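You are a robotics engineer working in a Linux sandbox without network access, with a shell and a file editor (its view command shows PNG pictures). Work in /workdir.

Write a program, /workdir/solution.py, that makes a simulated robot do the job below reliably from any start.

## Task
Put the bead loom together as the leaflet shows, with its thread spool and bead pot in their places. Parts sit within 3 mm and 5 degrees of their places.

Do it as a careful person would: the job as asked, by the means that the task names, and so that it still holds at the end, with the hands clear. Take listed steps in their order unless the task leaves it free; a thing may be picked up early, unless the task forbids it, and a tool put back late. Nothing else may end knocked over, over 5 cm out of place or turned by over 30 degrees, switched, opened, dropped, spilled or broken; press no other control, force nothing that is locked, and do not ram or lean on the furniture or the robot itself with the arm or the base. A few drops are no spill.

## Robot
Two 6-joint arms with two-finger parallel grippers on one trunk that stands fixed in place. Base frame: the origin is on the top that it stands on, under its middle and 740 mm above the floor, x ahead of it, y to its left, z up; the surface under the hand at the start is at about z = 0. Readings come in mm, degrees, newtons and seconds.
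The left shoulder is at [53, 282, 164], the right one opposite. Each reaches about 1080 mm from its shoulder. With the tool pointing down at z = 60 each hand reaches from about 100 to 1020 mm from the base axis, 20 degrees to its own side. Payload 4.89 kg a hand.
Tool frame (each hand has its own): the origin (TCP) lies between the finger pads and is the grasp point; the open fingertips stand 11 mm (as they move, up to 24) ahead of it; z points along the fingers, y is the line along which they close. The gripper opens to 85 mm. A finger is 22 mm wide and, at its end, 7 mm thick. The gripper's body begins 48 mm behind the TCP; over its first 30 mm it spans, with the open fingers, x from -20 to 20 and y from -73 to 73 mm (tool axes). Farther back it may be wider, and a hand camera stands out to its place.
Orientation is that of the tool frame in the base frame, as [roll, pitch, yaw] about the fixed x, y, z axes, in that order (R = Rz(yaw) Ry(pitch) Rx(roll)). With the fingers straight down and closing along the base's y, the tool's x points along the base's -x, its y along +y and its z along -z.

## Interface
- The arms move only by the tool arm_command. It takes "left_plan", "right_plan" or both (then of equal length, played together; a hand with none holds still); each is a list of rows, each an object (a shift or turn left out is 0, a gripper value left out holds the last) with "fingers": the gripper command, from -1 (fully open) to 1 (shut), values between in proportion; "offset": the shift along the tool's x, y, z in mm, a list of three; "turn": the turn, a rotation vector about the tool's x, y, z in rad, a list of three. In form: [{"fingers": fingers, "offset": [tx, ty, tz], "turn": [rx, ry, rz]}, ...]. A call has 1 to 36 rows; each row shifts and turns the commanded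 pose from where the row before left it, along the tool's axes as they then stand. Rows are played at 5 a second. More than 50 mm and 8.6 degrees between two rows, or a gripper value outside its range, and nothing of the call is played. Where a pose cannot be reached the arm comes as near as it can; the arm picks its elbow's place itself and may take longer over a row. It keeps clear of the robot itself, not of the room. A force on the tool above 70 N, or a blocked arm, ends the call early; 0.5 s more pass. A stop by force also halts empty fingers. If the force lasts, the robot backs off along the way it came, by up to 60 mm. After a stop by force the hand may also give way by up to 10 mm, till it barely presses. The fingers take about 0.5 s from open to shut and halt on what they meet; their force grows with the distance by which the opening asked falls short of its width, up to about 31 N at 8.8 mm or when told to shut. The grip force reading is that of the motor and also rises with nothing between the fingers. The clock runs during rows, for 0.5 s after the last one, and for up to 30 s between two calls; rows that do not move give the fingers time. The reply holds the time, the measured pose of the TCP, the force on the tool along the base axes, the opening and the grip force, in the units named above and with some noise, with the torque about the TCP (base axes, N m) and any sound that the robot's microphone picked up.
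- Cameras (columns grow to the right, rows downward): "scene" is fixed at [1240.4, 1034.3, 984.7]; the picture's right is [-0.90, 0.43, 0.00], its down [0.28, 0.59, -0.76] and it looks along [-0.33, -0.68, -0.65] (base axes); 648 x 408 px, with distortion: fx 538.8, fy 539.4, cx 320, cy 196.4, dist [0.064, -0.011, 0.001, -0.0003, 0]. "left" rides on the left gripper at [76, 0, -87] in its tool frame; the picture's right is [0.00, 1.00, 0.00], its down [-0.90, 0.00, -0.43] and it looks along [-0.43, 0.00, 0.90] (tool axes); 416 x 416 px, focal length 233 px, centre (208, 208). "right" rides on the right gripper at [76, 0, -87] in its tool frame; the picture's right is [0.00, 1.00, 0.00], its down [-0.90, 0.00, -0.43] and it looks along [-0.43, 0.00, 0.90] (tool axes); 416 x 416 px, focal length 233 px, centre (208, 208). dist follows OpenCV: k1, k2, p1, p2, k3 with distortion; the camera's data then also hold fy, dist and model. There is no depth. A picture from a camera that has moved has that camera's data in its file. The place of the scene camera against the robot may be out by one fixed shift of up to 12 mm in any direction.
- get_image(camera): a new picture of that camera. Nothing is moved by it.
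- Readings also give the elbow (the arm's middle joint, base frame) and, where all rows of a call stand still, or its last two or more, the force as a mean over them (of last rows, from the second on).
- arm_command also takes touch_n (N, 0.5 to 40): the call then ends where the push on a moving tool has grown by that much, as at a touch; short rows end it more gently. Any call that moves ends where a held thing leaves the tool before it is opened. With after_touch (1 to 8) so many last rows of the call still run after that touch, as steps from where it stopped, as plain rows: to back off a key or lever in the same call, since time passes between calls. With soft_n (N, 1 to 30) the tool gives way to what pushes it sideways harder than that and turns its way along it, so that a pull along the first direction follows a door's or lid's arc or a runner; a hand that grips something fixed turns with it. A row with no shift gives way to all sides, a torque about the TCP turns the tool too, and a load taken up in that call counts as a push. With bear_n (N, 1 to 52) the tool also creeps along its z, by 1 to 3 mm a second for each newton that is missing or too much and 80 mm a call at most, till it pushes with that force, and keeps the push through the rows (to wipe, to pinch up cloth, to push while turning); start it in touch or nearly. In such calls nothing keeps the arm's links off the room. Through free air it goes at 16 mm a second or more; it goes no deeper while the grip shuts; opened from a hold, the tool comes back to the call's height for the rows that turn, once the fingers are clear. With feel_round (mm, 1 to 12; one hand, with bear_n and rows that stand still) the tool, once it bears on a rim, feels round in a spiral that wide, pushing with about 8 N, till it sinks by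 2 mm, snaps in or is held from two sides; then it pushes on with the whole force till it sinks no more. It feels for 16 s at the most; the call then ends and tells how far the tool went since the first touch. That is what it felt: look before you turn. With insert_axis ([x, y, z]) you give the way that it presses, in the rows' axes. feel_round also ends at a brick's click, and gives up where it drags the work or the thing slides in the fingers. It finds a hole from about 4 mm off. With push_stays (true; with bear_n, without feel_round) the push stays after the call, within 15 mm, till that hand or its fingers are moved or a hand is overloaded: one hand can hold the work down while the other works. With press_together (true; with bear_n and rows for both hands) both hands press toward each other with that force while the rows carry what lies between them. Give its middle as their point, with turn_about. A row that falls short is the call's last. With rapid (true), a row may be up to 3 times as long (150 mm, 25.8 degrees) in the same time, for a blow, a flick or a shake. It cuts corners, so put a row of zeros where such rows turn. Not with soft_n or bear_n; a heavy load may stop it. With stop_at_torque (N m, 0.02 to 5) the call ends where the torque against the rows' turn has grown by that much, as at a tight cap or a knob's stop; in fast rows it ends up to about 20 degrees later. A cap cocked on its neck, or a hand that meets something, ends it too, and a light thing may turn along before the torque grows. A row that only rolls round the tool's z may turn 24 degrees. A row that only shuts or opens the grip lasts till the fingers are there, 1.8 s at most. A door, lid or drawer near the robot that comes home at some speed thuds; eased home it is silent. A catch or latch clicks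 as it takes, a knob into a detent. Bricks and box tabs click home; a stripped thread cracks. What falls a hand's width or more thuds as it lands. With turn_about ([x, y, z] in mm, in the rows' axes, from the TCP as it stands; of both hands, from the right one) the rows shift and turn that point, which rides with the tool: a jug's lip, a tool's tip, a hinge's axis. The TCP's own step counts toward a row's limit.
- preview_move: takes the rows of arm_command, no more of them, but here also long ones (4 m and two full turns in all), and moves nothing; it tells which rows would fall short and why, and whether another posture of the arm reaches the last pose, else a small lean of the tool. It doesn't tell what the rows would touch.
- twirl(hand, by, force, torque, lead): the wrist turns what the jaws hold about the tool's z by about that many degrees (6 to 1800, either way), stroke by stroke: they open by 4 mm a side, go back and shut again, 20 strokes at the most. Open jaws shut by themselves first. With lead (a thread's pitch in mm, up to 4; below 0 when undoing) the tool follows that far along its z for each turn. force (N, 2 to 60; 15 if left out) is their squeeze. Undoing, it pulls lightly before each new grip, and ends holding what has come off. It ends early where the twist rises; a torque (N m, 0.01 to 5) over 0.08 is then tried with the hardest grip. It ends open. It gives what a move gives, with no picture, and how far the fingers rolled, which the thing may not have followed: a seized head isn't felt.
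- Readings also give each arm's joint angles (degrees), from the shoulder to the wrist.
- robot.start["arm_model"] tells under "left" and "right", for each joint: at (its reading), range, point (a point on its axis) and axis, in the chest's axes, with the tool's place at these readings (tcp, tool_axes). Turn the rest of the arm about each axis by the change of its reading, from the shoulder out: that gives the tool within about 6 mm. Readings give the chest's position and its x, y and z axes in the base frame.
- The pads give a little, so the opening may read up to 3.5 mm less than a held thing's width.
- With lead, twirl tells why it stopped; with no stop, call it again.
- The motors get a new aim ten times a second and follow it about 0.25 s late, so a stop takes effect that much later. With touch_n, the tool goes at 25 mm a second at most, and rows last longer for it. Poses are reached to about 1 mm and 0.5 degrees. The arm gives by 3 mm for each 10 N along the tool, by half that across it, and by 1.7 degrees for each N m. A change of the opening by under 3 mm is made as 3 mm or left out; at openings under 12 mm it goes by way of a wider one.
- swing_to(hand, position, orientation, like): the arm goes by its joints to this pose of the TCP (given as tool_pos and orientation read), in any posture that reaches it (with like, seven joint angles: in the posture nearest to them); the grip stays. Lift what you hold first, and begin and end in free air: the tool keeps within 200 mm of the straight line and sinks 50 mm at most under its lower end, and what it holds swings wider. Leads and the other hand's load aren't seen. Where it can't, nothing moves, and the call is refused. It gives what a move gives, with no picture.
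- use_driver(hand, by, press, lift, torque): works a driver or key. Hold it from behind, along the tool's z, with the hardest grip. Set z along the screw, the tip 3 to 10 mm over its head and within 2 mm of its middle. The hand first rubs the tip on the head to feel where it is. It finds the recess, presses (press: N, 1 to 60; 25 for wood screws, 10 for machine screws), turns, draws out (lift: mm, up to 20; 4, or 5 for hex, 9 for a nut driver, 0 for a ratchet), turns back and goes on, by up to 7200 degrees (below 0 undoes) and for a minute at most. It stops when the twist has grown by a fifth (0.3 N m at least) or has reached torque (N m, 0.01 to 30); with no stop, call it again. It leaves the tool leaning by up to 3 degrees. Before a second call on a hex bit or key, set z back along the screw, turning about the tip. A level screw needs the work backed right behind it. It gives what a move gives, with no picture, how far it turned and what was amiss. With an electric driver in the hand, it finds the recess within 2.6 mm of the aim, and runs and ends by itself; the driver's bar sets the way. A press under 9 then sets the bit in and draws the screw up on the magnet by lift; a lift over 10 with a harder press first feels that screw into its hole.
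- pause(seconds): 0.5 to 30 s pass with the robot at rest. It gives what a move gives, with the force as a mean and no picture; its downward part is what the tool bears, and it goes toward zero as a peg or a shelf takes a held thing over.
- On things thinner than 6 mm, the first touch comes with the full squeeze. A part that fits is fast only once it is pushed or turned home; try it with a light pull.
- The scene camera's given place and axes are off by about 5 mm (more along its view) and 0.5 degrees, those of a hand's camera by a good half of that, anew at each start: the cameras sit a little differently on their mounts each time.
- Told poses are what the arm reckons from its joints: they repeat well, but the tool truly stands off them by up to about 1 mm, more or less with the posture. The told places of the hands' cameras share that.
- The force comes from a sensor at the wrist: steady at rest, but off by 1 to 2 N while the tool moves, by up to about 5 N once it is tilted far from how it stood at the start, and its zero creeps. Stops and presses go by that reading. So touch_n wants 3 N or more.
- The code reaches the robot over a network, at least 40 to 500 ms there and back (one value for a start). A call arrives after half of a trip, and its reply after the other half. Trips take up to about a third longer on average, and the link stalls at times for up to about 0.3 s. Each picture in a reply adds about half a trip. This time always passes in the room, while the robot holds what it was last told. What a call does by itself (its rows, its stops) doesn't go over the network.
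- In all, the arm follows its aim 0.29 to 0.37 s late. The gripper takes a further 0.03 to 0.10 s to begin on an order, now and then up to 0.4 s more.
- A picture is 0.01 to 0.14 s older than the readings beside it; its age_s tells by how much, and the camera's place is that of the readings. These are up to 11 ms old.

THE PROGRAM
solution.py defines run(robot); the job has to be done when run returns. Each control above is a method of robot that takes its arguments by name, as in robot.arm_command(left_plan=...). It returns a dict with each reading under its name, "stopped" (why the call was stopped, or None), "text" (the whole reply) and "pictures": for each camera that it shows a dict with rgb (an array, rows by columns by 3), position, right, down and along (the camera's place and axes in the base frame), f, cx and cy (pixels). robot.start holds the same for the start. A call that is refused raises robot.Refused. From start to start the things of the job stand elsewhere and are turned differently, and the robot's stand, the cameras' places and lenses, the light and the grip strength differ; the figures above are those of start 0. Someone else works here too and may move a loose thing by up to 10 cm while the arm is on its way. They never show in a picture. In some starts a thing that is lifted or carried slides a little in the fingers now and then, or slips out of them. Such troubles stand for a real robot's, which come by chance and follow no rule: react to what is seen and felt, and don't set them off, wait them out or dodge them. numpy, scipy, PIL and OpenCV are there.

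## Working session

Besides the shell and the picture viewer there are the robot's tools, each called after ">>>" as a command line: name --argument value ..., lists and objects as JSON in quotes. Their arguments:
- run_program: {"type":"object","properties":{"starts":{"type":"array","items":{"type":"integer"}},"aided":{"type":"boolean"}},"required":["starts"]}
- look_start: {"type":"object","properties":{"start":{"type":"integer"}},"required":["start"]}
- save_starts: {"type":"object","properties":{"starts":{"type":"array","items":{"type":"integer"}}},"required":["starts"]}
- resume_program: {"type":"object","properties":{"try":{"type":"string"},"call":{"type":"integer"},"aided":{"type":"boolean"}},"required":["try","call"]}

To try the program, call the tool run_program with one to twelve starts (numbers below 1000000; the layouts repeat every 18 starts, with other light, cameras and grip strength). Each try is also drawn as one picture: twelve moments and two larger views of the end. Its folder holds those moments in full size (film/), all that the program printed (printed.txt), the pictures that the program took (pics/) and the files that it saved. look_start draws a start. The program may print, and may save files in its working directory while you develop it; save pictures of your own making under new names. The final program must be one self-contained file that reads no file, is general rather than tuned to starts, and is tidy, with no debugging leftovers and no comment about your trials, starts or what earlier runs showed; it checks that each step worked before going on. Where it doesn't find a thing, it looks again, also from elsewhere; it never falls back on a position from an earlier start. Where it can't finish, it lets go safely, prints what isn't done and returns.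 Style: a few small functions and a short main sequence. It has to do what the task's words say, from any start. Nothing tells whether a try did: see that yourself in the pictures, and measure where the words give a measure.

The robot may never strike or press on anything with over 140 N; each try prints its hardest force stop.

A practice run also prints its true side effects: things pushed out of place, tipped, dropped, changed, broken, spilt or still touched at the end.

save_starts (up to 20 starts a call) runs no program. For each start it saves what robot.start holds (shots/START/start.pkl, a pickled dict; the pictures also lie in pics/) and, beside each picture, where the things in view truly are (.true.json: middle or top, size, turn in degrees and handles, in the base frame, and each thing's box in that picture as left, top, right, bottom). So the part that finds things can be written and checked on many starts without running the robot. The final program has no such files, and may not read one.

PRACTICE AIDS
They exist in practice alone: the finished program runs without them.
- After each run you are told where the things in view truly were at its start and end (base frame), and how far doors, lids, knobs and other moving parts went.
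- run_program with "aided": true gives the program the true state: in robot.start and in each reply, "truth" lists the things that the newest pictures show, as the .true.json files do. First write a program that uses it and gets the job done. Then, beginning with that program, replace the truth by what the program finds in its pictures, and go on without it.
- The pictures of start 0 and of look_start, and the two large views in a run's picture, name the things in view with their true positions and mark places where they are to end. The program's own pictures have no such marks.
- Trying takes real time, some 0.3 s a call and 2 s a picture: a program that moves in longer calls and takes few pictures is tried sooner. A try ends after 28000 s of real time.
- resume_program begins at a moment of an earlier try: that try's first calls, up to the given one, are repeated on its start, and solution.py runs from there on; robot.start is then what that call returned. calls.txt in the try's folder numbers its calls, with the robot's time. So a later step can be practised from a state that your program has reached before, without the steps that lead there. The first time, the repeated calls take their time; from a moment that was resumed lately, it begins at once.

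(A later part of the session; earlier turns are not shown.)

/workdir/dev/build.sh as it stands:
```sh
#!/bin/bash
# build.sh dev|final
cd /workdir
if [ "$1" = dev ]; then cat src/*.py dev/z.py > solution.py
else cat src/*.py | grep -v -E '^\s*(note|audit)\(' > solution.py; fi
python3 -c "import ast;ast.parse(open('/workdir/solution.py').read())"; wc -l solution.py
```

```bash
cd /workdir && sed -n 260,480p src/d_see.py; cat src/d_wroom.py
```

```text
            view.nudge = view.nudge @ step_pose(ARM_ERROR @ change[columns[view]])
        for camera in cameras:
            camera.mount = camera.mount @ step_pose(MOUNT_ERROR @ change[columns[camera]])
    return {thing: found / expected for thing, (found, expected) in tally.items()}


# ---------------------------------------------------------------- the table

CELL = 5.0
CELLS = np.stack(np.meshgrid(np.arange(140, 1200, CELL), np.arange(-900, 900, CELL), [0.0], indexing="ij"), -1)[:, :, 0]
TABLE_WIDTH = 1210.0
KIT_BEYOND = 380.0       # the kit lies on the far part of the table


def colour_map(colours, views, things):
    """For each cell of the table's plane, the share of views that show one of the colours there; NaN if none shows it."""
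    votes, counts = np.zeros((2,) + CELLS.shape[:2])
    for view in views:
        pixels = view.project(CELLS)
        x, y = np.int32(pixels.round().clip(0, view.size - 1)).transpose(2, 0, 1)
        shown = view.shows(pixels) & view.unexplained(things)[y, x]
        votes += shown & (np.max([view.likeness(colour) for colour in colours], 0)[y, x] > 0.4)
        counts += shown
    return votes / np.where(counts > 0, counts, np.nan)


def table_top(views):
    """Which cells lie on the table: the palest stretch of its width, out to where that ends."""
    paleness = np.nan_to_num(colour_map(["table", "card"], views, []) - 0.5)
    sums = ndimage.uniform_filter1d(paleness, int(TABLE_WIDTH / CELL), axis=1, mode="constant").cumsum(0)
    far, middle, _ = CELLS.reshape(-1, 3)[sums.argmax()]
    return (CELLS[..., 0] <= far + CELL) & (np.abs(CELLS[..., 1] - middle) < TABLE_WIDTH / 2)


def ground_clearance(things):
    """How far each cell lies from the nearest of these things, as seen from above."""
    cells = CELLS.reshape(-1, 3)
    away = [BOUNDS[thing.kind].at(thing.pose).distance(cells + thing.middle * UP) for thing in things]
    return np.min(away + [np.full(len(cells), np.inf)], 0).reshape(CELLS.shape[:2])


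def open_ground(views, things, top):
    """Which cells hold nothing but these things: on the table, or beside it over the floor."""
    plain = np.where(top, ~(colour_map(["table"], views, things) < 0.4), colour_map(["floor"], views, things) > 0.4)
    clearance = ground_clearance(things)
    blots = ndimage.label(ndimage.binary_opening(~plain & (clearance > 15), np.ones((7, 7))))[0]
    free = ~np.isin(blots, blots[(blots > 0) & (clearance > 50)])      # blots that hug known things are their shadows
    return free & top | ndimage.binary_opening(free & ~top, np.ones((21, 21)))      # a chink beside the table is no room


def look_up(cells, points):
    """What a map of the cells holds at these points."""
    index = np.int32(((points[..., :2] - CELLS[0, 0, :2]) / CELL).round().clip(0, np.array(cells.shape) - 1))
    return cells[index[..., 0], index[..., 1]]


# ---------------------------------------------------------------- finding things

HALO = 5.0
FOUND, LIKELY, CERTAIN = 0.6, 0.75, 0.9      # merits of a fit, which count the edges found and the colours met


def speckles(solids):
    """Points scattered over a shape, small pieces getting more than their share; their normals and colours."""
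    chance = np.random.default_rng(0)
    shares = np.sqrt([(solid.colour != "unknown") * solid.half @ np.roll(solid.half, 1) for solid in solids])
    found = []
    for solid, count in zip(solids, np.int32(260 * shares / shares.sum())):
        points = carry(solid.pose, chance.uniform(-1, 1, (count, 3)) * solid.half)
        depths = solid.distance(points)
        normals = unit(np.stack([solid.distance(points + 1e-3 * axis) - depths for axis in np.eye(3)], 1))
        points -= depths[:, None] * normals
        bare = np.all([other.distance(points) > (-1 if other is solid else 0.005) for other in solids], 0)
        found.append(np.c_[points, normals, np.full(count, COLOUR_INDEX[solid.colour])][bare])
    found = np.vstack(found)
    return found[:, :3], found[:, 3:6], np.int32(found[:, 6])


class Search:
    """Looks for a thing in views, by the colours that the other things don't explain and then by its edges."""

    def __init__(self, model, views, others, area=None):
        self.model, self.kind, self.views, self.others = model, model.kind, views, others
        self.chance = np.random.default_rng(len(others))
        self.size = BOUNDS[self.kind].half.max()
        self.scale = max(1, self.size / 50)
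        self.points, self.normals, colours = speckles(replace(model, pose=np.eye(4)).solids())
        colours, self.layers = np.unique(colours, return_inverse=True)
        self.open, self.votes = [view.unexplained(others) for view in views], []
        for view in views:
            hits = np.stack([likeness(view.hues, index) for index in colours])
            self.votes.append(hits * (area is None or look_up(area, view.ground())) - self.scale * view.bare)

    def scores(self, poses):
        """High where the thing's own colours lie on it and not beside it, below zero where it would cover bare table."""
        points = np.vstack([self.points, self.points + HALO * self.normals])
        points = np.float32(np.c_[points, np.ones(len(points))].T)
        total, weights = 0, 0.1 * len(self.points)
        for view, is_open, votes in zip(self.views, self.open, self.votes):
            local = inverse(view.pose) @ poses
            x, y, depth = (np.float32(view.lens @ local[:, :3]) @ points).reshape(len(poses), 3, 2, -1).transpose(1, 2, 0, 3)
            x, y = (np.int32((value / np.maximum(depth, 1)).clip(0, limit - 1) + 0.5) for value, limit in zip((x, y), view.size))
            shown = (x > 0) & (x < view.size[0] - 1) & (y > 0) & (y < view.size[1] - 1) & (depth > 1) & is_open[y, x]
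            towards = unit(np.einsum("nij,ni->nj", local[:, :3, :3], -(local @ BOUNDS[self.kind].pose[:, 3])[:, :3]))
            weight = np.maximum(np.float32(towards) @ np.float32(self.normals.T), 0) * shown.all(0)
            on, beside = votes[self.layers, y, x]
            total, weights = total + dot(weight, on - 0.5 * np.maximum(beside, 0)), weights + weight.sum(1)
        return total / weights

    def guesses(self, count, propped):
        """Poses that put some point of the thing on some pixel of its colour: on the table, or propped up."""
        poses, grounds = [np.zeros((0, 4, 4))], [view.ground() for view in self.views]
        for layer in set(self.layers):
            spots = [ground[is_open & (votes[layer] > 0.5)] for ground, is_open, votes in zip(grounds, self.open, self.votes)]
            sights = np.vstack([np.c_[each, view.eye - each] for each, view in zip(spots, self.views)])
            share = int(count * np.mean(self.layers == layer)) if len(sights) else 0
            spots, rays = np.hsplit(self.chance.choice(sights, share), 2)
            batch = step_pose(np.outer(self.chance.uniform(0, 2 * np.pi, share), np.r_[0, 0, 0, UP]))
            batch = batch @ self.chance.choice(ATTITUDES[self.kind], share)
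            if propped:
                tilts = self.chance.normal(size=(share, 2)) * self.chance.choice([0, 0.1, 0.5], (share, 1)) * (self.kind != "pot")
                heights = self.chance.choice([5, 5, 10, 20, 20, 35, 55, 80], share)
                batch = nudged(self.kind, batch, np.c_[np.outer(heights, UP), tilts, np.zeros(share)])
            points = carry(batch, self.chance.choice(self.points[self.layers == layer], share)[:, None])[:, 0]
            batch[:, :3, 3] += spots + rays * points[:, 2:] / rays[:, 2:] - points
            poses.append(batch)
        return np.vstack(poses)

    def climb(self, poses, spread):
        """The best poses that random steps find near these, best first and without repeats."""
        for scale in np.geomspace(1.5, 0.15, 10):
            steps = scale * self.chance.normal(size=(len(poses), 28, 6)) * (self.chance.random((len(poses), 28, 6)) < 0.6)
            steps[:, 0] = 0
            trials = nudged(self.kind, poses[:, None], steps @ spread.T)
            scores = self.scores(trials.reshape(-1, 4, 4)).reshape(trials.shape[:2])
            poses, scores = trials[np.arange(len(poses)), scores.argmax(1)], scores.max(1)
        distinct = []
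        for pose in poses[np.argsort(-scores)][:(scores > 0.5 * scores.max()).sum()]:
            if all(max(mismatch(self.kind, pose, other)) > max(12, self.size / 5) for other in distinct):
                distinct.append(pose)
        return distinct

    def fitted(self, pose, spread):
        """The merit of fitting the thing's edges from this pose, and the pose that comes of it."""
        trial = replace(self.model, pose=pose)
        share = fit({trial: spread}, self.views, self.others)[trial]
        note("    fit", self.kind, trial.middle, round(share, 2), self.scores(trial.pose[None]))
        return share + 0.5 * self.scores(trial.pose[None])[0], trial.pose

    def judged(self, pose, spread):
        """The same, with more merit for a pose in a free seat, and less for one that floats or sinks into other things."""
        merit, pose = self.fitted(pose, spread)
        if self.kind in RODS and not seat_of(Thing(self.kind, pose), self.others)[0]:
            laid = laid_down(self.kind, pose, self.others)
            if max(mismatch(self.kind, pose, laid)) > 0.7:
                merit, pose = max((merit - 0.2, pose), self.fitted(laid, ON_TABLE), key=itemgetter(0))
        sunk = np.mean(distances(carry(pose, self.points - 2 * self.normals), self.others, 0) < -0.5)
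        seated = sunk < 0.5 and seat_of(Thing(self.kind, pose), self.others)[0]
        return merit + (0.1 if seated else -sunk), pose

    def best_fit(self, poses, spread):
        """The best of the fits from these poses; a second try along the thing's length frees one that caught short."""
        if not len(poses):
            return 0, None
        best = max((self.judged(pose, spread) for pose in poses), key=itemgetter(0))
        along = np.eye(3)[BOUNDS[self.kind].half.argmax()] * self.size / 6
        slide = spread @ np.linalg.pinv(spread) @ np.r_[best[1][:3, :3] @ along, 0, 0, 0]
        retries = [self.judged(moved(best[1], sign * slide[:3]), spread) for sign in (-1, 1) if best[0] < CERTAIN]
        return max([best] + retries, key=itemgetter(0))

    def best_guess(self, area, propped):
        """The best fit that random guesses in the area lead to. Things whose ends look alike are tried both ways round."""
        batches = [self.guesses(8000, propped) for _ in range(round(self.scale))]
        batches = [poses[look_up(area, poses @ BOUNDS[self.kind].pose[:, 3])] for poses in batches]
        seeds = [pose for poses in batches if len(poses) for pose in poses[np.argsort(-self.scores(poses))[:24]]]
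        spread = propped_up(self.kind) if propped else ON_TABLE
        poses = self.climb(np.array(seeds), spread * np.repeat([self.scale, 2], 3))[:5] if seeds else []
        poses += [pose @ turn("z", 180) for pose in poses if self.kind in ("base", "rest", "stand", "leaflet", "plate")]
        return self.best_fit(poses, spread)


def locate(model, views, others, spread):
    """The merit and pose of the best fit near where a thing is expected."""
    search = Search(model, views, others)
    merit, pose = search.judged(model.pose, spread)
    if merit < CERTAIN:
        nearby = search.climb(np.tile(model.pose, (6, 1, 1)), spread)[:2]
        merit, pose = better_of(model.kind, (merit, pose), search.best_fit([model.pose] + nearby, spread))
    if SHAPES[model.kind][0].round:
        pose = pose @ step_pose(-step_between(model.pose, pose) * np.r_[0, 0, 0, UP])
    note("  locate", model.kind, round(merit, 2), pose)
    return merit, pose


def find(model, views, others, top, best=(0, None)):
    """The merit and pose of the best fit anywhere on the kit's part of the table, given the best one so far."""
    kind, area = model.kind, ndimage.binary_erosion(top, iterations=4) & (CELLS[..., 0] > KIT_BEYOND)
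    search = Search(model, views, others, top if kind == "leaflet" else area)
    seats = [seat for other in others for seat in seats_in(other, kind) if search.scores(seat[None]) > 0.1]
    best = better_of(kind, best, search.best_fit(seats, in_seat(kind)))
    for propped in (False, True) if kind in PLACES else (False,):
        if best[0] < CERTAIN:
            best = better_of(kind, best, search.best_guess(area, propped))
    note("  find", model.kind, round(best[0], 2), best[1])
    return best


def better_of(kind, first, second):
    """Of two fits the first, which is the likelier one, unless the second is clearly better and truly another."""
    if first[0] < FOUND:
        return max(first, second, key=itemgetter(0))
    if second[0] < first[0] + 0.05:
        return first
    away, turned = mismatch(kind, first[1], second[1])
    return second if away > 3 or turned > 10 else first


def locate_held(part, tool, view, others):
    """The merit and pose of the best fit for a part between the pads of this tool."""
    return Search(part, [view], others).fitted(part.pose, leeway((0, 1.2, 0), (0.4, 0.8, 0.4), tool))


# ---------------------------------------------------------------- what is where

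class Room:
    """What is known of the table and the things on it."""

    def __init__(self):
        self.things = []
        self.top = self.ground = None      # the cells that lie on the table, and those that are open ground
        self.in_doubt = True

    def all(self, kind):
        return [thing for thing in self.things if thing.kind == kind]

    def besides(self, *left_out):
        return [thing for thing in self.things if thing not in left_out]

    def missing(self):
        return [kind for kind, count in STOCK.items() if len(self.all(kind)) < count]

    def riders(self, holder):
        """The parts that sit in a thing."""
        return [part for part in self.things if seat_of(part, [holder])[0]]

    def open_work(self):
        """The first kind of part in the leaflet's order that isn't all in place: its loose parts and its empty seats."""
        for base, kind in product(self.all("base"), PLACES):
            empty = [seat for seat in seats_in(base, kind) if not any(sits_at(part, seat) for part in self.all(kind))]
            if empty:
                return [part for part in self.all(kind) if part not in self.riders(base)], empty
        return [], []

    def recheck(self, thing, views, anywhere=False):
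        """Brings a thing and its riders up to date, seeking it anywhere if asked to. Tells whether it was found."""
        group = [thing] + self.riders(thing)
        model = replace(thing, parts=[Thing(part.kind, inverse(thing.pose) @ part.pose) for part in group[1:]])
        others = self.besides(*group)
        flat = thing.kind not in PLACES or abs(corners_of(thing.solids())[:, 2].min()) < 0.3
        spread = in_seat(thing.kind) if seat_of(thing, others)[0] else ON_TABLE if flat else propped_up(thing.kind)
        merit, pose = locate(model, views, others, spread)
        if anywhere and merit < (CERTAIN if thing.kind in PLACES else LIKELY):
            merit, pose = find(model, views, others, self.top, (merit, pose))
        if merit < FOUND:
            return False
        motion = pose @ inverse(thing.pose)
        for member in group:
            member.pose = motion @ member.pose
        self.settle(thing)
        return True

    def settle(self, part):
        """Takes a part that is about in a seat to be exactly in it."""
        holder, seat = seat_of(part, self.things)
        if holder:
            part.pose = seat

    def discover(self, kind, views):
        """Adds a thing of this kind, and with the stand its plates. Tells whether there was one."""
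        loads = [[Thing("plate", place) for place in RACK[:4]]] if kind == "stand" and not self.all("plate") else []
        for parts in loads + [[]]:
            merit, pose = find(Thing(kind, np.eye(4), parts), views, self.things, self.top)
            if merit > FOUND:
                self.things += [Thing(kind, pose)] + [Thing(part.kind, pose @ part.pose) for part in parts]
                self.settle(self.things[-1])
                return True
        return False

    def take_stock(self, views):
        """Checks all that is known against views of the whole table, and finds what is missing."""
        if self.top is None:
            self.top = table_top(views)
        for kind, count in STOCK.items():
            for thing in self.all(kind):
                if not self.recheck(thing, views, anywhere=True) and kind in PLACES:
                    self.things.remove(thing)
            while len(self.all(kind)) < count and self.discover(kind, views):
                pass
            if kind == "base" and self.ground is None:
                fit({base: ON_TABLE for base in self.all(kind)}, views, self.things, calibrate=True)
        if self.ground is None and len(self.all("leaflet")) == STOCK["leaflet"]:
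            fit({thing: ON_TABLE for thing in self.things if thing.kind in ("base", "rest", "leaflet")},
                views, self.things, calibrate=True)
            self.ground = open_ground(views, self.things, self.top)
        self.in_doubt = False
```

```bash
cd /workdir && cat src/e_plan.py src/e_shove.py
```

```text
# ---------------------------------------------------------------- keeping clear

LINKS = ((8, 56, 60), (4, 60, 60), (16, 62, 45), (4, 43, 43), (2, 43, 43), (4, 43, 43), (2, 43, 43), (4, 43, 43))
BALL_LINK, BALL_SHARE, BALL_RADIUS = map(np.array, zip(*[
    (link, share, first + share * (last - first))
    for link, (count, first, last) in enumerate(LINKS) for share in np.linspace(0, 1, count)]))
BODY_BALLS = np.vstack([solid.balls() for solid in PALM + CAMERA_HOUSINGS])
TIGHT = np.array([0.8, 8.0, 10.0])       # the least clearance for the fingers, the hand's body and the arm
ROOMY = np.array([5.0, 22.0, 35.0])
IN_TRANSIT = np.array([25.0, 25.0, 30.0])


@lru_cache(None)
def finger_balls(gap):
    """The corners of the fingertips, then balls that fill the fingers."""
    tips = [(x, side * (gap / 2 + y), tip_ahead(gap), 0) for x in (-11, 0, 11) for y in (0, 7) for side in (-1, 1)]
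    return np.vstack([tips] + [solid.balls() for solid in finger_solids(gap)])


def ball_clearance(poses, balls, things):
    return (distances(carry(poses, balls[:, :3]), things, 26 + balls[:, 3].max()) - balls[:, 3]).min(-1)


def arm_clearance(side, joints, things):
    corners = arm_at(side, joints)[1]
    first, last = corners[..., BALL_LINK, :], corners[..., BALL_LINK + 1, :]
    return (distances(first + BALL_SHARE[:, None] * (last - first), things, 100) - BALL_RADIUS).min(-1)


def clearances(side, joints, balls, things):
    """The room left round these balls (the fingers and what they hold), the hand's body and the arm."""
    tools = arm_at(side, joints)[0]
    return np.stack([ball_clearance(tools, balls, things), ball_clearance(tools, BODY_BALLS, things),
                     arm_clearance(side, joints, things)], -1)


def crowding(room_left, which):
    """What it costs to come this near to things with the fingers (0), the hand's body (1) or the arm (2)."""
    lack = np.maximum(ROOMY[which] - room_left, 0) / (ROOMY - TIGHT)[which]
    return np.where(lack > 1, np.inf, 3 * lack ** 2)


def joint_line(start, end):
    return np.linspace(start, end, int(np.abs(end - start)[:5].max() / 1.2 + abs(end - start)[5] / 8) + 2)


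def find_route(side, start, end, balls, things):
    """Joint angles to pass through from start to end without touching anything, or None."""
    needs = np.minimum(IN_TRANSIT, clearances(side, np.array([start, end]), balls, things) - 2)
    if needs[1].min() < -4:
        return None

    def is_free(a, b, need):
        line = joint_line(a, b)
        return (arm_clearance(side, line, things) > need[2]).all() and (clearances(side, line, balls, things) > need).all()

    if is_free(start, end, needs.min(0)):
        return [end]
    chance = np.random.default_rng(0)
    exits = [[], []]
    for attempt in range(150):
        for which, joints in enumerate((start, end)):
            rise = np.array([0, -1, 0, -1, 0, 0]) * (4 + 4 * (attempt % 8))
            via = joints + rise + chance.normal(size=6) * [4, 3, 10, 12, 8, 0] * min(attempt // 8, 6) / 3
            if (via < JOINT_LOW).any() or (via > JOINT_HIGH).any() or not is_free(joints, via, needs[which]):
                continue
            exits[which].append(via)
            for other in exits[1 - which][::-1][:4]:
                if is_free(via, other, IN_TRANSIT):
                    return [via, other][::1 - 2 * which] + [end]
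    return None


# ---------------------------------------------------------------- choosing grips

BACK_OFF = 55.0
ENTRY = {"plate": 12.0, "spool": 32.0, "pot": 8.0, "roller": 18.0, "bar": 14.0}      # how deep each part goes into its seat
LOWEST_RIM = 8.0
RISE = {kind: depth + 24 for kind, depth in ENTRY.items()}


@dataclass
class Grip:
    tool: np.ndarray       # the tool's pose in the part's frame
    width: float
    opening: float
    cost: float


def grip_at(frame, pad, width, opening, cost):
    """A grip with the tool turned as frame is, and the fingertips this far past frame's origin."""
    return Grip(frame @ shift(0, 0, pad - tip_ahead(width)), width, opening, cost)


def plate_grips():
    grips = []
    for flip, tilt in product((0, 180), range(-90, 91, 10)):
        lean = turn("y", tilt) @ turn("z", flip) @ DOWN
        for x, z, cost in ((8, 48, 0), (0, 42, 0.2), (15, 55, 0.3), (0, 34, 0.5), (16, 63, 1), (-14, 36, 1)):
            grips += [grip_at(shift(x, 0, z) @ lean, 11, 12, opening, cost + extra)
                      for opening, extra in ((26, 0), (20, 0.7))]
        slant = np.radians(abs(tilt))
        clear_of_table = -np.sign(tilt) * (9 * np.sin(slant) + 11 * np.cos(slant) - 4)
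        for z, (y, cost) in product((44, 28), ((0, 2.5), (clear_of_table, 3.5))):
            grips.append(grip_at(shift(0, y, z) @ turn("z", -90) @ lean, 9, 60, 74, cost))
    return grips


def rod_grips(diameter):
    grips = []
    for roll, along, depth in product(range(-40, 41, 10), (0, -14, 14), (3, 4, 5, 7, 10)):
        slant = np.radians(abs(roll))
        frame = shift(0, 0, along) @ turn("y", 90 + roll)
        pad = (depth - 11 * np.sin(slant)) / np.cos(slant)
        cost = 16 / depth ** 1.3 + abs(along) / 20 + 4 * slant ** 2
        grips += [grip_at(frame, pad, diameter, diameter + spare, cost + extra) for spare, extra in ((14, 0), (7, 1))]
    return grips


def drum_grips(diameter, heights):
    return [grip_at(shift(0, 0, z) @ turn("y", tilt) @ DOWN, 10, diameter, diameter + spare, cost + extra)
            for (z, cost), tilt, (spare, extra) in product(heights, range(-150, 151, 10), ((16, 0), (8, 1)))]


def usable(kind, grips):
    """The grips in which nothing but the pads touches the part."""
    def room_left(grip):
        balls = np.vstack([finger_balls(grip.opening), BODY_BALLS])
        return min((solid.distance(carry(grip.tool, balls[:, :3])) - balls[:, 3]).min() for solid in SHAPES[kind])

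    return [grip for grip in grips if room_left(grip) > 2.5]


def spins(step):
    return [turn("z", angle) for angle in np.arange(0, 360, step)]


GRIPS = {kind: usable(kind, grips) for kind, grips in {
    "plate": plate_grips(), "roller": rod_grips(22), "bar": rod_grips(12),
    "spool": drum_grips(32, ((22, 0), (30, 0.5))), "pot": drum_grips(40, ((26, 0), (31, 0.5)))}.items()}
ROD_SYMMETRIES = np.array([spin @ turn("x", flip) for spin in spins(5) for flip in (0, 180)])
SYMMETRIES = {"plate": np.eye(4)[None], "roller": ROD_SYMMETRIES, "bar": ROD_SYMMETRIES,
              "spool": np.array([spin @ flip for spin in spins(15) for flip in (np.eye(4), shift(0, 0, 38) @ DOWN)]),
              "pot": np.array(spins(15))}


@dataclass
class Transfer:
    """How one arm moves a part: the grip, and the part's pose where it is taken and where it is set down."""
    part: Thing
    side: str
    grip: Grip
    source: np.ndarray
    target: np.ndarray
    cost: float

    @property
    def tools(self):
        return [self.source @ self.grip.tool, self.target @ self.grip.tool]


class GripCosts:
    """What each grip costs at one pose of a part, for each way that the part can be turned into itself."""

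    def __init__(self, side, kind, pose, things, failed):
        self.side, self.things, self.grips = side, things, GRIPS[kind]
        self.poses = pose @ SYMMETRIES[kind]
        tools = self.poses[None] @ np.array([grip.tool for grip in self.grips])[:, None]
        self.stations = np.stack([tools, tools @ shift(0, 0, -BACK_OFF), shift(0, 0, RISE[kind]) @ tools], 2)
        tilt = np.degrees(np.arccos(np.clip(-tools[..., 2, 2], -1, 1)))
        lowest = np.array([carry(row, finger_balls(grip.opening)[:12, :3])[..., 2].min(1)
                           for row, grip in zip(tools, self.grips)])
        likely = (tilt < 75) & (lowest > TIGHT[0])
        self.joints = np.full(tilt.shape + (3, 6), np.nan)
        self.joints[likely] = joints_for(side, self.stations[likely])
        stretch = np.maximum(30 - self.joints[..., 2].min(-1), 0) / 16
        self.costs = np.where(np.isfinite(stretch), (tilt / 28) ** 2 + stretch ** 2, np.inf)
        for tool in (tool for transfer in failed if transfer.side == side for tool in transfer.tools):
            self.costs += 2 * np.exp(-(((tools - tool) / [0.4, 0.4, 0.4, 30]) ** 2).sum((2, 3)))
        self.known = np.isinf(self.costs)

    def work_out(self, totals):
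        """Adds the cost of crowding for the most promising grips that still lack it."""
        totals = np.where(self.known, np.inf, totals)
        batch = np.argsort(totals, None)[:min(200, np.isfinite(totals).sum())]
        grip, way = np.unravel_index(batch, totals.shape)
        costs = crowding(arm_clearance(self.side, self.joints[grip, way], self.things).min(1), 2)
        costs += crowding(ball_clearance(self.stations[grip, way], BODY_BALLS, self.things).min(1), 1)
        openings = np.array([self.grips[index].opening for index in grip])
        for opening in set(openings[np.isfinite(costs)]):
            at = np.isfinite(costs) & (openings == opening)
            stations = self.stations[grip[at], way[at]]
            costs[at] += crowding(ball_clearance(stations, finger_balls(opening), self.things).min(1), 0)
        self.costs[grip, way] += costs
        self.known[grip, way] = True


def join(part, source, target, limit):
    """The cheapest transfer that one grip allows between two poses, or None."""
    own = np.array([grip.cost for grip in source.grips])
    while True:
        floors = own + source.costs.min(1) + target.costs.min(1)
        best = floors.argmin()
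        if not floors[best] < limit:
            return None
        first, second = source.costs[best].argmin(), target.costs[best].argmin()
        if not source.known[best, first]:
            source.work_out(source.costs + (own + target.costs.min(1))[:, None])
        elif not target.known[best, second]:
            target.work_out(target.costs + (own + source.costs.min(1))[:, None])
        else:
            return Transfer(part, source.side, source.grips[best], source.poses[first], target.poses[second], floors[best])


def plan_transfer(part, targets, things, failed, limit):
    """The cheapest way for either arm to take a part to one of the targets for less than limit, or None.

    Ways that are like the failed ones cost more.
    """
    others = [thing for thing in things if thing is not part]
    best = None
    for side in SIDES:
        source = GripCosts(side, part.kind, part.pose, others, failed)
        for pose in targets if source.costs.min() < limit else ():
            target = GripCosts(side, part.kind, pose, others, failed)
            best = join(part, source, target, best.cost if best else limit) or best
    return best


# ---------------------------------------------------------------- sliding the leaflets out of the arms' way

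PINCHES = [Grip(shift(0, 55, 265) @ turn("x", -29.8) @ shift(0, 0, -28) @ turn("z", angle) @ DOWN, 3, 45, 0)
           for angle in (0, 180)]
PINCH_BACK_OFF = 85.0
SKIM = 12.0       # a leaflet is carried so low that it stays upright if it slips
SHOVE_COST = 2.5


@dataclass
class Shove:
    """How one arm slides a leaflet: the grip, and the leaflet's poses along the way."""
    leaflet: Thing
    side: str
    grip: Grip
    way: np.ndarray
    cost: float


def leaflet_poses(leaflet, things, room):
    """A grid of places and turns that has the leaflet's own pose in it.

    Gives the poses with room for it, how crowded each is, and the pairs of them that are neighbours.
    """
    clearance = ndimage.distance_transform_edt(room.ground | (ground_clearance([leaflet]) < CELL)) * CELL - CELL
    clearance = np.minimum(clearance, ground_clearance([thing for thing in things if thing is not leaflet]))
    for mirror in SIDES.values():
        clearance = np.minimum(clearance, np.linalg.norm((CELLS - SHOULDER * mirror)[..., :2], axis=-1) - 125)
    crowding = np.where(clearance < CELL, 1e4, np.exp(-clearance / 8)) * (ground_clearance([leaflet]) > CELL)
    x, y = leaflet.pose[:2, 3] % 10
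    places = np.stack(np.meshgrid(np.arange(390 + x, 660, 10), np.arange(-800 + y, 800, 10), [0], indexing="ij"), -1)
    turns = np.array([moved(leaflet.pose, -leaflet.pose[:3, 3]) @ spin for spin in spins(5)])
    patch = (CELLS[:99, :99] - CELLS[49, 49]).reshape(-1, 3)
    footprints = [np.float64(BOUNDS["leaflet"].at(pose).distance(patch) < 0).reshape(99, 99) for pose in turns]
    crowded = np.concatenate([look_up(cv2.filter2D(crowding, -1, each), places) for each in footprints], -1)
    roomy = (crowded < 1e4) & (look_up(ndimage.distance_transform_edt(room.top), places) * CELL > 55)
    roomy[[0, -1]] = False
    i, j, k = np.nonzero(roomy)
    poses, index = turns[k], np.full(roomy.shape, -1)
    poses[:, :3, 3], index[roomy] = places[i, j, 0], np.arange(len(k))
    pairs = np.vstack([np.c_[index[roomy], np.roll(index, step, (0, 1, 2))[roomy]]
                       for step in product((-1, 0, 1), repeat=3) if step > (0, 0, 0)])
    return poses, np.maximum(crowded[roomy], 0), pairs[pairs[:, 1] >= 0]


def plan_shove(leaflet, regret, things, room):
    """The way to slide a leaflet to the pose that is least regretted among those that it can get to, or None."""
    poses, crowded, pairs = leaflet_poses(leaflet, things, room)
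    lengths = np.linalg.norm((poses[pairs[:, 0]] - poses[pairs[:, 1]]) @ np.diag([140, 0, 0, 1]), axis=(1, 2))
    regrets, shoves = regret(poses) + 0.5 * crowded, []
    for side, grip in product(SIDES, PINCHES):
        tools = np.stack([poses @ grip.tool, poses @ grip.tool @ shift(0, 0, -PINCH_BACK_OFF)], 1)
        reached = np.isfinite(joints_for(side, tools, -3)).all((1, 2))
        effort = (1 + crowded / 20) * np.linalg.norm(poses[:, :3, 3] - SHOULDER * SIDES[side], axis=1) / 500
        kept = reached[pairs].all(1)
        graph = sparse.csr_matrix(((lengths * effort[pairs].mean(1))[kept], pairs[kept].T), (len(poses),) * 2)
        for start in np.flatnonzero(reached & (np.abs(poses - leaflet.pose).max((1, 2)) < 0.01)):
            efforts, previous = dijkstra(graph, False, start, True)
            way = [np.argmin(regrets + 0.02 * efforts)]
            cost = regrets[way[0]] + 0.02 * efforts[way[0]]
            while way[0] != start:
                way.insert(0, previous[way[0]])
            shoves.append(Shove(leaflet, side, grip, rounded(poses[way]), cost))
    return min(shoves, key=lambda shove: shove.cost, default=None)


def rounded(way):
    """The same way with its corners smoothed."""
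    track = np.c_[way[:, :2, 3], np.unwrap(np.arctan2(way[:, 1, 0], way[:, 0, 0]))]
    x, y, yaw = ndimage.gaussian_filter1d(np.pad(track, ((3, 3), (0, 0)), "edge"), 1.0, 0, mode="nearest").T
    return step_pose(np.c_[x, y, np.zeros((len(x), 3)), yaw])


def aside(direction):
    """The regret for a leaflet that should stand far to the left (1) or right (-1), and near the robot."""
    return lambda poses: (carry(poses, BOUNDS["leaflet"].corners()) @ [0.35, -direction, 0]).max(-1)


def near(goal):
    """The regret for a leaflet that should stand at this pose: how far off its corners are."""
    return lambda poses: np.linalg.norm(carry(poses - goal, BOUNDS["leaflet"].corners()), axis=-1).max(-1)


def clearings(room):
    """Ways to arrange the leaflets: for each the shoves that it takes, and all things as they would then stand."""
    def shoved(clearing, leaflet, direction):
        shoves, things = clearing
        shove, regret = plan_shove(leaflet, aside(direction), things, room), aside(direction)
        if shove and regret(shove.way[-1]) < regret(leaflet.pose) - 35:
            return shoves + [shove], [Thing("leaflet", shove.way[-1]) if thing is leaflet else thing for thing in things]
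        return clearing

    found = [([], room.things)]
    if room.ground is not None:
        right, left = sorted(room.all("leaflet"), key=lambda leaflet: leaflet.pose[1, 3])
        found += [shoved(found[0], left, 1), shoved(found[0], right, -1)]
        found += [shoved(found[1], right, direction) for direction in (-1, 1)]
    return list({id(clearing): clearing for clearing in found}.values())
```

```bash
cd /workdir && cat src/f_hand.py src/g_job.py dev/z.py
```

```text
# ---------------------------------------------------------------- moving

class Setback(Exception):
    """A step did not work out."""


class Surprise(Setback):
    """A step was sound, but a thing slipped or was not where it had been."""


def straight(start, end):
    """Poses along the straight way from one pose to another."""
    return np.array([start @ step_pose(share * step_between(start, end)) for share in np.linspace(0, 1, 9)])


def rows_along(poses, stride):
    """Rows that lead through closely spaced poses, gently at both ends and by at most stride mm each."""
    steps = np.array([step_between(a, b) for a, b in zip(poses, poses[1:])])
    lengths = np.maximum(np.linalg.norm(steps[:, :3], axis=1), 330 * np.linalg.norm(steps[:, 3:], axis=1))
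    ends = np.r_[0, np.cumsum(lengths + 1e-6)]
    count = int(np.ceil(ends[-1] / stride)) + 2 * (ends[-1] > stride)
    speeds = np.minimum(np.minimum(np.arange(count), np.arange(count)[::-1]) + 1, 3)
    stops = np.interp(np.r_[0, np.cumsum(speeds)] / speeds.sum() * ends[-1], ends, np.arange(len(ends)))
    index = np.minimum(stops.astype(int), len(steps) - 1)
    poses = [poses[i] @ step_pose((stop - i) * steps[i]) for i, stop in zip(index, stops)]
    steps = [step_between(a, b).tolist() for a, b in zip(poses, poses[1:])]
    return [{"offset": step[:3], "turn": step[3:]} for step in steps]


class Hand:
    """One arm with its gripper and camera."""

    def __init__(self, robot, side):
        self.robot, self.side, self.reading, self.camera = robot, side, robot.start, Camera()
        self.held = self.grip = self.hold = None      # the thing in the fingers, how it was taken, its pose in the tool's frame

    @property
    def pose(self):
        return shift(*self.reading[self.side + "_tool_pos"]) @ turn("xyz", *self.reading[self.side + "_orientation"])

    @property
    def gap(self):
        return self.reading[self.side + "_finger_gap"]

    @property
    def side_load(self):
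        return np.hypot(*self.reading[self.side + "_force"][:2])

    def command(self, rows, **options):
        """Plays the rows; tells whether they ended at a touch."""
        for first in range(0, len(rows), 36):
            try:
                self.reading = self.robot.arm_command(**{self.side + "_plan": rows[first:first + 36]}, **options)
            except self.robot.Refused as refusal:
                raise Setback(f"the {self.side} arm refused a move: {refusal}")
            note(self.side, self.reading["time"], len(rows), options, self.pose[:3, 3].round(1), self.gap, self.reading[self.side + "_force"], (self.reading["stopped"] or "")[:110])
            stop = self.reading["stopped"] or ""
            if self.held:
                self.held.pose = self.pose @ self.hold
                if self.gap < self.grip.width / 2 or "left the tool" in stop:
                    kind, self.held = self.held.kind, None
                    raise Surprise(f"the {kind} slipped out of the fingers")
            if "as was asked" in stop:
                return True
            if stop and "feel_round" not in options:
                raise Setback(f"the {self.side} arm {stop}")
        return False

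    def follow(self, poses, stride, **options):
        """Moves through closely spaced poses; tells whether it ended at a touch."""
        return self.command(rows_along(poses, stride) + [{}], **options)

    def slide(self, pose, stride=15.0, **options):
        return self.follow(straight(self.pose, pose), stride, **options)

    def travel(self, pose, things):
        """Moves to a pose by a way that is clear of the things."""
        balls = finger_balls(round(self.gap))
        if self.held:
            balls = np.vstack([balls] + [solid.at(self.hold).balls() for solid in SHAPES[self.held.kind]])
        start, end = joints_for(self.side, self.pose, 12), joints_for(self.side, pose, 6)
        others = [thing for thing in things if thing is not self.held]
        route = np.isfinite(start + end).all() and find_route(self.side, start, end, balls, others)
        if not route:
            raise Setback(f"the {self.side} arm has no free way")
        for a, b in zip([start] + route, route):
            self.follow(arm_at(self.side, joint_line(a, b))[0], 32 if self.held else 45)
        if np.linalg.norm(self.pose[:3, 3] - pose[:3, 3]) > 10:
            raise Setback(f"the {self.side} arm fell short")

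    def set_gap(self, gap):
        self.command([{"fingers": float(np.clip(1 - gap / 42.5, -1, 1))}, {}])

    def grasp(self, thing, grip):
        """Moves in on a thing by touch, and shuts the fingers on it."""
        tool = thing.pose @ grip.tool
        self.slide(tool @ shift(0, 0, -45))
        self.slide(tool, 5, touch_n=4)
        if np.linalg.norm(self.pose[:3, 3] - tool[:3, 3]) > 5:
            raise Setback(f"the fingers met something on their way to the {thing.kind}")
        self.set_gap(0)
        if not max(grip.width - 6, 1) < self.gap < grip.width + 3:
            raise Setback(f"the fingers did not shut on the {thing.kind}")
        self.held, self.grip, self.hold = thing, grip, inverse(grip.tool)

    def release(self, opening, back_off):
        self.held = None
        self.set_gap(opening)
        self.slide(self.pose @ shift(0, 0, -back_off), 10)

    def view(self):
        picture = self.robot.get_image(camera=self.side)["pictures"][self.side]
        return View(picture, self.camera, [solid.at(self.pose, 1) for solid in finger_solids(self.gap) + PALM])


# ---------------------------------------------------------------- the job

PARKED = (400, -560, 450, 0, 0)      # x, y, z, turn and lean of the right hand; the left one mirrors it
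LOOKOUTS = [(450, -260, 450, 0, 0), (480, -520, 430, 0, 15), (720, -560, 310, 35, -20), (820, -560, 310, 100, -20),
            (820, -200, 310, 100, -20), (720, -30, 310, 35, -20), (820, -300, 310, -100, -20)]


def hover(side, x, y, z, yaw, lean):
    mirror = SIDES[side][1]
    return shift(x, mirror * y, z) @ turn("z", mirror * yaw) @ turn("y", lean) @ DOWN


class Job:
    def __init__(self, robot):
        self.hands, self.room = {side: Hand(robot, side) for side in SIDES}, Room()
        self.chance = np.random.default_rng(0)
        self.busy = None        # the hand that is out over the table
        self.homes = {}         # where each leaflet stood before it was first moved
        self.failed = []        # transfers that did not work out
        self.missed = []        # kinds and poses of things that did not show from close by
        self.looks = 0

    def use(self, side):
        """Parks the other hand, so that this one has the table to itself."""
        if self.busy and self.busy.side != side:
            self.park()
        self.busy = self.hands[side]
        return self.busy

    def park(self):
        if self.busy:
            self.busy.travel(hover(self.busy.side, *PARKED), self.room.things)
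        self.busy = None

    def look_round(self, side):
        """Pictures of one half of the table, from other places each time."""
        hand, views = self.use(side), []
        hand.set_gap(0)
        for lookout in LOOKOUTS:
            change = self.chance.uniform(-1, 1, 5) * [30, 50, 0, 20, 0] * (self.looks > 0)
            with suppress(Setback):
                hand.travel(hover(side, *(lookout + change)), self.room.things)
                views.append(hand.view())
        if hand.camera.grey is None:
            hand.camera.grey = commonest_grey(views)
        return views

    def survey(self):
        """Finds out where everything is, looking again while something is missing."""
        views = [self.busy.view()] if self.busy else []
        for _ in range(3):
            views += [view for side in sorted(SIDES, key=lambda side: self.hands[side] is not self.busy)
                      for view in self.look_round(side)]
            self.looks += 1
            self.room.take_stock(views)
            audit("survey", self.room)
            if not self.room.missing():
                break

    def confirm(self, thing, view):
        """Corrects a thing's pose from close by. One that hardly shows is believed once a survey has found it there again."""
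        missed_here = any(kind == thing.kind and max(mismatch(kind, thing.pose, pose)) < 7 for kind, pose in self.missed)
        if not self.room.recheck(thing, [view]) and not missed_here:
            self.missed.append((thing.kind, thing.pose))
            raise Surprise(f"the {thing.kind} is not where it should be")

    def best_transfer(self, parts, targets, options):
        """The cheapest transfer of one of the parts to one of the targets, and the shoves that have to come first."""
        best, limit = (None, []), 30.0
        for (shoves, things), part in product(options, parts):
            transfer = plan_transfer(part, targets, things, self.failed, limit - SHOVE_COST * len(shoves))
            if transfer:
                best, limit = (transfer, shoves), transfer.cost + SHOVE_COST * len(shoves)
        return best

    def stopovers(self, part):
        """Poses in which a part could be set down on the table, at random."""
        room = self.room
        clearance = np.minimum(ground_clearance(room.besides(part)), ndimage.distance_transform_edt(room.top & room.ground) * CELL)
        spots = CELLS[(clearance > BOUNDS[part.kind].half.max() + 25) & (np.abs(CELLS[..., 0] - 780) < 130)]
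        for spot in self.chance.permutation(spots)[:60]:
            yield shift(*spot) @ turn("z", self.chance.uniform(0, 360)) @ self.chance.choice(ATTITUDES[part.kind])

    def plan_detour(self, parts, seats, options):
        """A transfer that sets a part down where it can be taken with another grip, and the shoves before it."""
        detours = []
        for part in parts:
            for pose in self.stopovers(part):
                there, shoves = self.best_transfer([part], [pose], options)
                if there and len(detours) < 6:
                    stand_in = Thing(part.kind, pose)
                    later = [(each, [thing for thing in things if thing is not part]) for each, things in options]
                    onward = self.best_transfer([stand_in], seats, later)[0]
                    detours += [(there.cost + SHOVE_COST * len(shoves) + onward.cost, there, shoves)] if onward else []
        return min(detours, key=itemgetter(0))[1:] if detours else (None, [])

    def inspect(self, part, view):
        """Corrects the pose of a part, and first that of what it sits in."""
        holder = seat_of(part, self.room.things)[0]
        for thing in [holder, part] if holder else [part]:
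            self.confirm(thing, view)

    def take(self, hand, transfer):
        """Takes hold of a part, if it lies as planned. Tells whether it did."""
        part, grip = transfer.part, transfer.grip
        planned, symmetry = part.pose, inverse(part.pose) @ transfer.source
        hand.set_gap(grip.opening)
        hand.travel(transfer.source @ grip.tool @ shift(0, 0, -BACK_OFF), self.room.things)
        self.inspect(part, hand.view())
        audit("before grip", self.room, part)
        if max(mismatch(part.kind, part.pose, planned)) > 7 or seat_of(part, self.room.all("base"))[0]:
            return False
        part.pose = part.pose @ symmetry
        hand.grasp(part, grip)
        return True

    def aim(self, hand, holder):
        """Looks at how the held part lies in the fingers, and at the thing that it is to go into."""
        part, view = hand.held, hand.view()
        part.pose = hand.pose @ inverse(hand.grip.tool)
        merit, pose = locate_held(part, hand.pose, view, self.room.besides(part))
        if merit > FOUND:
            part.pose = pose
        hand.hold = inverse(hand.pose) @ part.pose
        if holder:
            self.confirm(holder, view)
        audit("aiming", self.room, part, *[holder] * bool(holder))

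    def is_down(self, hand, height):
        """Whether the held part is in its seat with the hand this far above its place, as it may slide in the fingers."""
        if height < LOWEST_RIM:
            return True
        part, view = hand.held, hand.view()
        seated, *above = (locate_held(Thing(part.kind, moved(part.pose, -slid * UP)), hand.pose, view, self.room.besides(part))[0]
                          for slid in (height, max(height - ENTRY[part.kind], 0), 0))
        note("  is_down", round(seated, 2), above)
        return seated > max(above)

    def put_down(self, hand, target):
        """Lowers the held part onto a target by touch, feeling for the seat if it is one, and lets go of it there."""
        part, entry = hand.held, ENTRY[hand.held.kind]
        holder = seat_of(Thing(part.kind, target), self.room.things)[0]
        frame = holder or Thing(part.kind, target)
        place = inverse(frame.pose) @ target

        def tool_at(height):
            return moved(frame.pose @ place, height * UP) @ inverse(hand.hold)

        def height():
            return part.pose[2, 3] - target[2, 3]

        hand.travel(tool_at(RISE[part.kind]), self.room.things)
        for attempt in range(3):
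            for stop in (RISE[part.kind], entry + 5):
                hand.slide(tool_at(stop), 5, touch_n=4)
                self.aim(hand, holder)
            hand.slide(tool_at(height()), 3)
            hand.slide(tool_at(-8), 2, touch_n=4)
            note("first touch", round(height(), 1))
            if holder and height() > 3:      # a harder press would turn the part in the fingers
                hand.command([{}, {}], bear_n=3 + attempt, feel_round=4 + 2 * attempt, insert_axis=(-hand.pose[2, :3]).tolist())
            note("height", round(height(), 1))
            if not holder or self.is_down(hand, height()):
                self.room.in_doubt |= height() > 3
                part.pose = frame.pose @ place
                return hand.release(hand.grip.opening, BACK_OFF)
            hand.slide(moved(hand.pose, (entry + 8 - height()) * UP), 5)
        raise Setback(f"the {part.kind} does not go in")

    def transfer(self, transfer):
        """Moves a part to its target and checks it there; a part that does not get there is put back."""
        hand, part = self.use(transfer.side), transfer.part
        if not self.take(hand, transfer):
            return
        source = part.pose
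        try:
            hand.slide(moved(hand.pose, RISE[part.kind] * UP), 6)
            self.put_down(hand, transfer.target)
        except Setback:
            if hand.held:
                hand.slide(moved(hand.pose, 20 * UP), 5)
                self.put_down(hand, source)
            part.pose = source
            raise
        self.inspect(part, hand.view())
        audit("released", self.room, part)

    def shove(self, shove):
        """Pinches a leaflet by its top edge and slides it along its way."""
        hand, leaflet, grip = self.use(shove.side), shove.leaflet, shove.grip
        hand.set_gap(grip.opening)
        hand.travel(leaflet.pose @ grip.tool @ shift(0, 0, -PINCH_BACK_OFF), self.room.things)
        self.homes.setdefault(leaflet, leaflet.pose)
        audit("before pinch", self.room, leaflet, shot=hand)
        hand.grasp(leaflet, grip)
        way = moved(shove.way, SKIM * UP) @ grip.tool
        try:
            hand.slide(moved(hand.pose, SKIM * UP), 4)
            hand.follow(np.vstack([[hand.pose], way[3:]]), 20)
            self.room.in_doubt |= hand.side_load > 4
            hand.slide(moved(way[-1], -(SKIM + 4) * UP), 3, touch_n=5)
        finally:
            leaflet.pose = grounded(leaflet.pose)
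        if near(shove.way[-1])(leaflet.pose) > 25:
            raise Setback("the leaflet did not get to its place")
        leaflet.pose = shove.way[-1]
        hand.release(grip.opening, PINCH_BACK_OFF)
        audit("shoved", self.room, leaflet, shot=hand)

    def assemble(self):
        """Takes the next step in building the loom. Tells whether there was one."""
        parts, seats = self.room.open_work()
        if not parts:
            return False
        options = clearings(self.room)
        transfer, shoves = self.best_transfer(parts, seats, options)
        if not transfer:
            transfer, shoves = self.plan_detour(parts, seats, options)
        note("==== PLAN", parts[0].kind, transfer and (transfer.side, round(transfer.cost, 1), transfer.source[:3, 3], transfer.target[:3, 3], (transfer.source @ transfer.grip.tool)[:3, 2], (transfer.target @ transfer.grip.tool)[:3, 2]), [(s.side, s.way[-1][:2, 3]) for s in shoves])
        if shoves:
            self.shove(shoves[0])
        elif transfer:
            try:
                self.transfer(transfer)
            except Setback as setback:
                self.failed += [] if isinstance(setback, Surprise) else [transfer]
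                raise
        return bool(transfer)

    def displaced(self, by):
        return [leaflet for leaflet, home in self.homes.items() if near(home)(leaflet.pose) > by]

    def tidy(self):
        """Slides a leaflet back to where it stood, the one moved last if it can. Tells whether there was one."""
        shoves = [plan_shove(leaflet, near(self.homes[leaflet]), self.room.things, self.room) for leaflet in self.displaced(28)[::-1]]
        shoves = [shove for shove in shoves if shove and near(shove.way[0])(shove.way[-1]) > 12]
        if shoves:
            self.shove(min(shoves, key=lambda shove: near(self.homes[shove.leaflet])(shove.way[-1]) > 25))
        return bool(shoves)

    def let_go(self):
        """Gets the busy hand free: sets down what it still holds, opens and backs away."""
        hand = self.busy
        if hand and hand.held:
            with suppress(Setback):
                hand.slide(moved(hand.pose, -corners_of(hand.held.solids())[:, 2].min() * UP - 5 * UP), 4, touch_n=4)
        if hand:
            with suppress(Setback):
                hand.release(hand.gap + 12, BACK_OFF)

    def persist(self, step, tries):
        """Repeats a step while there is one to take, taking stock anew after each setback."""
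        for _ in range(tries):
            try:
                if self.room.in_doubt:
                    self.survey()
                if not step():
                    return
            except Setback as setback:
                print(f"Setback: {setback}.")
                note("SETBACK", setback)
                self.let_go()
                self.room.in_doubt = True

    def undone(self):
        """What the last look showed to be left to do."""
        room = self.room
        seated = [part.kind for base in room.all("base") for part in room.riders(base)]
        return ([f"{len(places) - seated.count(kind)} x {kind} not in place" for kind, places in PLACES.items()
                 if seated.count(kind) < len(places)] + ["a leaflet is not back in its place"] * bool(self.displaced(45)))


def run(robot):
    job = Job(robot)
    for _ in range(3):
        job.persist(job.assemble, 40)
        job.persist(job.tidy, 10)
        job.room.in_doubt = True
        job.persist(job.park, 3)
        if not job.undone():
            print("The loom is put together.")
            return
    print("Not done:", "; ".join(job.undone()))


# ---- development harness
import pickle, time, traceback, warnings
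warnings.filterwarnings('ignore','Gimbal')
np.set_printoptions(precision=1,suppress=True,linewidth=200)
LOG=open('log.txt','w'); T0=time.time()
def note(*a):
    a=[np.r_[x[:3,3],Rotation.from_matrix(x[:3,:3]).as_euler('xyz',degrees=True)] if isinstance(x,np.ndarray) and x.shape==(4,4) else x for x in a]
    print('%4.0f'%(time.time()-T0),*a,file=LOG,flush=True)
NAMES={'loom base':'base','notched side plate':'plate','wooden roller':'roller','steel warp bar':'bar','purple thread spool':'spool','orange bead pot':'pot','leaflet':'leaflet','slotted stand':'stand','roller rest':'rest'}
SHOTS=[]; EVENTS=[]; JOB=[]
def off(thing,truth):
    c=[t for t in truth if NAMES.get(t['name'])==thing.kind]
    if not c: return thing.kind+':?'
    m=thing.middle+{'base':0,'leaflet':0}.get(thing.kind,0)*UP
    t=min(c,key=lambda t:np.linalg.norm(t['centre']-m)); d=m-t['centre']
    if thing.kind=='leaflet': d[2]=0
    ax=thing.pose[:3,2] if thing.kind in('roller','bar') else thing.pose[:3,0]
    a=np.degrees(np.arctan2(ax[1],ax[0]))-t['yaw']+90*(thing.kind in('roller','bar'))+180*(thing.kind=='plate')
    per=360 if thing.kind in('base','plate','leaflet') else 180
    a=0 if thing.kind in('pot','spool') else (a+per/2)%per-per/2
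    return '%s:%.1f,%.1f,%.1f/%.1f'%(thing.kind,*d,a)+('t%d'%t['tilt'] if t['tilt']>1 and thing.kind not in('roller','bar') else '')+'!!'*int(np.linalg.norm(d)>5 or abs(a)>6)
def audit(tag,room,*things,shot=None):
    if shot: shot.view()
    EVENTS.append(dict(tag=tag,shot=len(SHOTS),things=[(t.kind,t.pose) for t in room.things],which=[room.things.index(t) for t in things if t in room.things],top=room.top if tag=='survey' else None,ground=room.ground if tag=='survey' else None))
    truth=[t for s in (SHOTS[-13:] if tag=='survey' else SHOTS[-1:]) for t in s['truth'] or []]
    note('AUDIT',tag,*[off(t,truth) for t in things or room.things],*(['MISSING',room.missing()] if room.missing() else []))
_view=Hand.view
def view(self):
    r=self.robot.get_image(camera=self.side)
    SHOTS.append(dict(hand=self.side,name='x',pic=r['pictures'][self.side],T=self.pose,gap=self.gap,truth=r.get('truth'),held=self.held and (self.held.kind,self.hold),mount=self.camera.mount,grey=self.camera.grey,things=[(t.kind,t.pose) for t in JOB[0].room.things]))
    note('shot',len(SHOTS)-1)
    return View(r['pictures'][self.side],self.camera,[solid.at(self.pose,1) for solid in finger_solids(self.gap)+PALM])
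Hand.view=view
_init=Job.__init__
def init(self,robot): _init(self,robot); JOB.append(self)
Job.__init__=init
_run=run
def run(robot):
    try: _run(robot)
    except Exception: note(traceback.format_exc()); raise
    finally:
        pickle.dump(SHOTS,open('shots.pkl','wb')); pickle.dump(EVENTS,open('events.pkl','wb')); note('END')
```

```bash
cd /workdir && dev/build.sh dev && free -m && ls runs | tail -20
```

```text
1744 solution.py
               total        used        free      shared  buff/cache   available
Mem:            3984         367        3291          13         556        3617
Swap:              0           0           0
011_start37
011_start38
011_start39
011_start41
011_start42
012_start41
012_start42
012_start58
012_start61
012_start62
012_start63
012_start64
012_start65
013_start66
013_start67
014_start66
019_start72
019_start73
019_start74
019_start75
```

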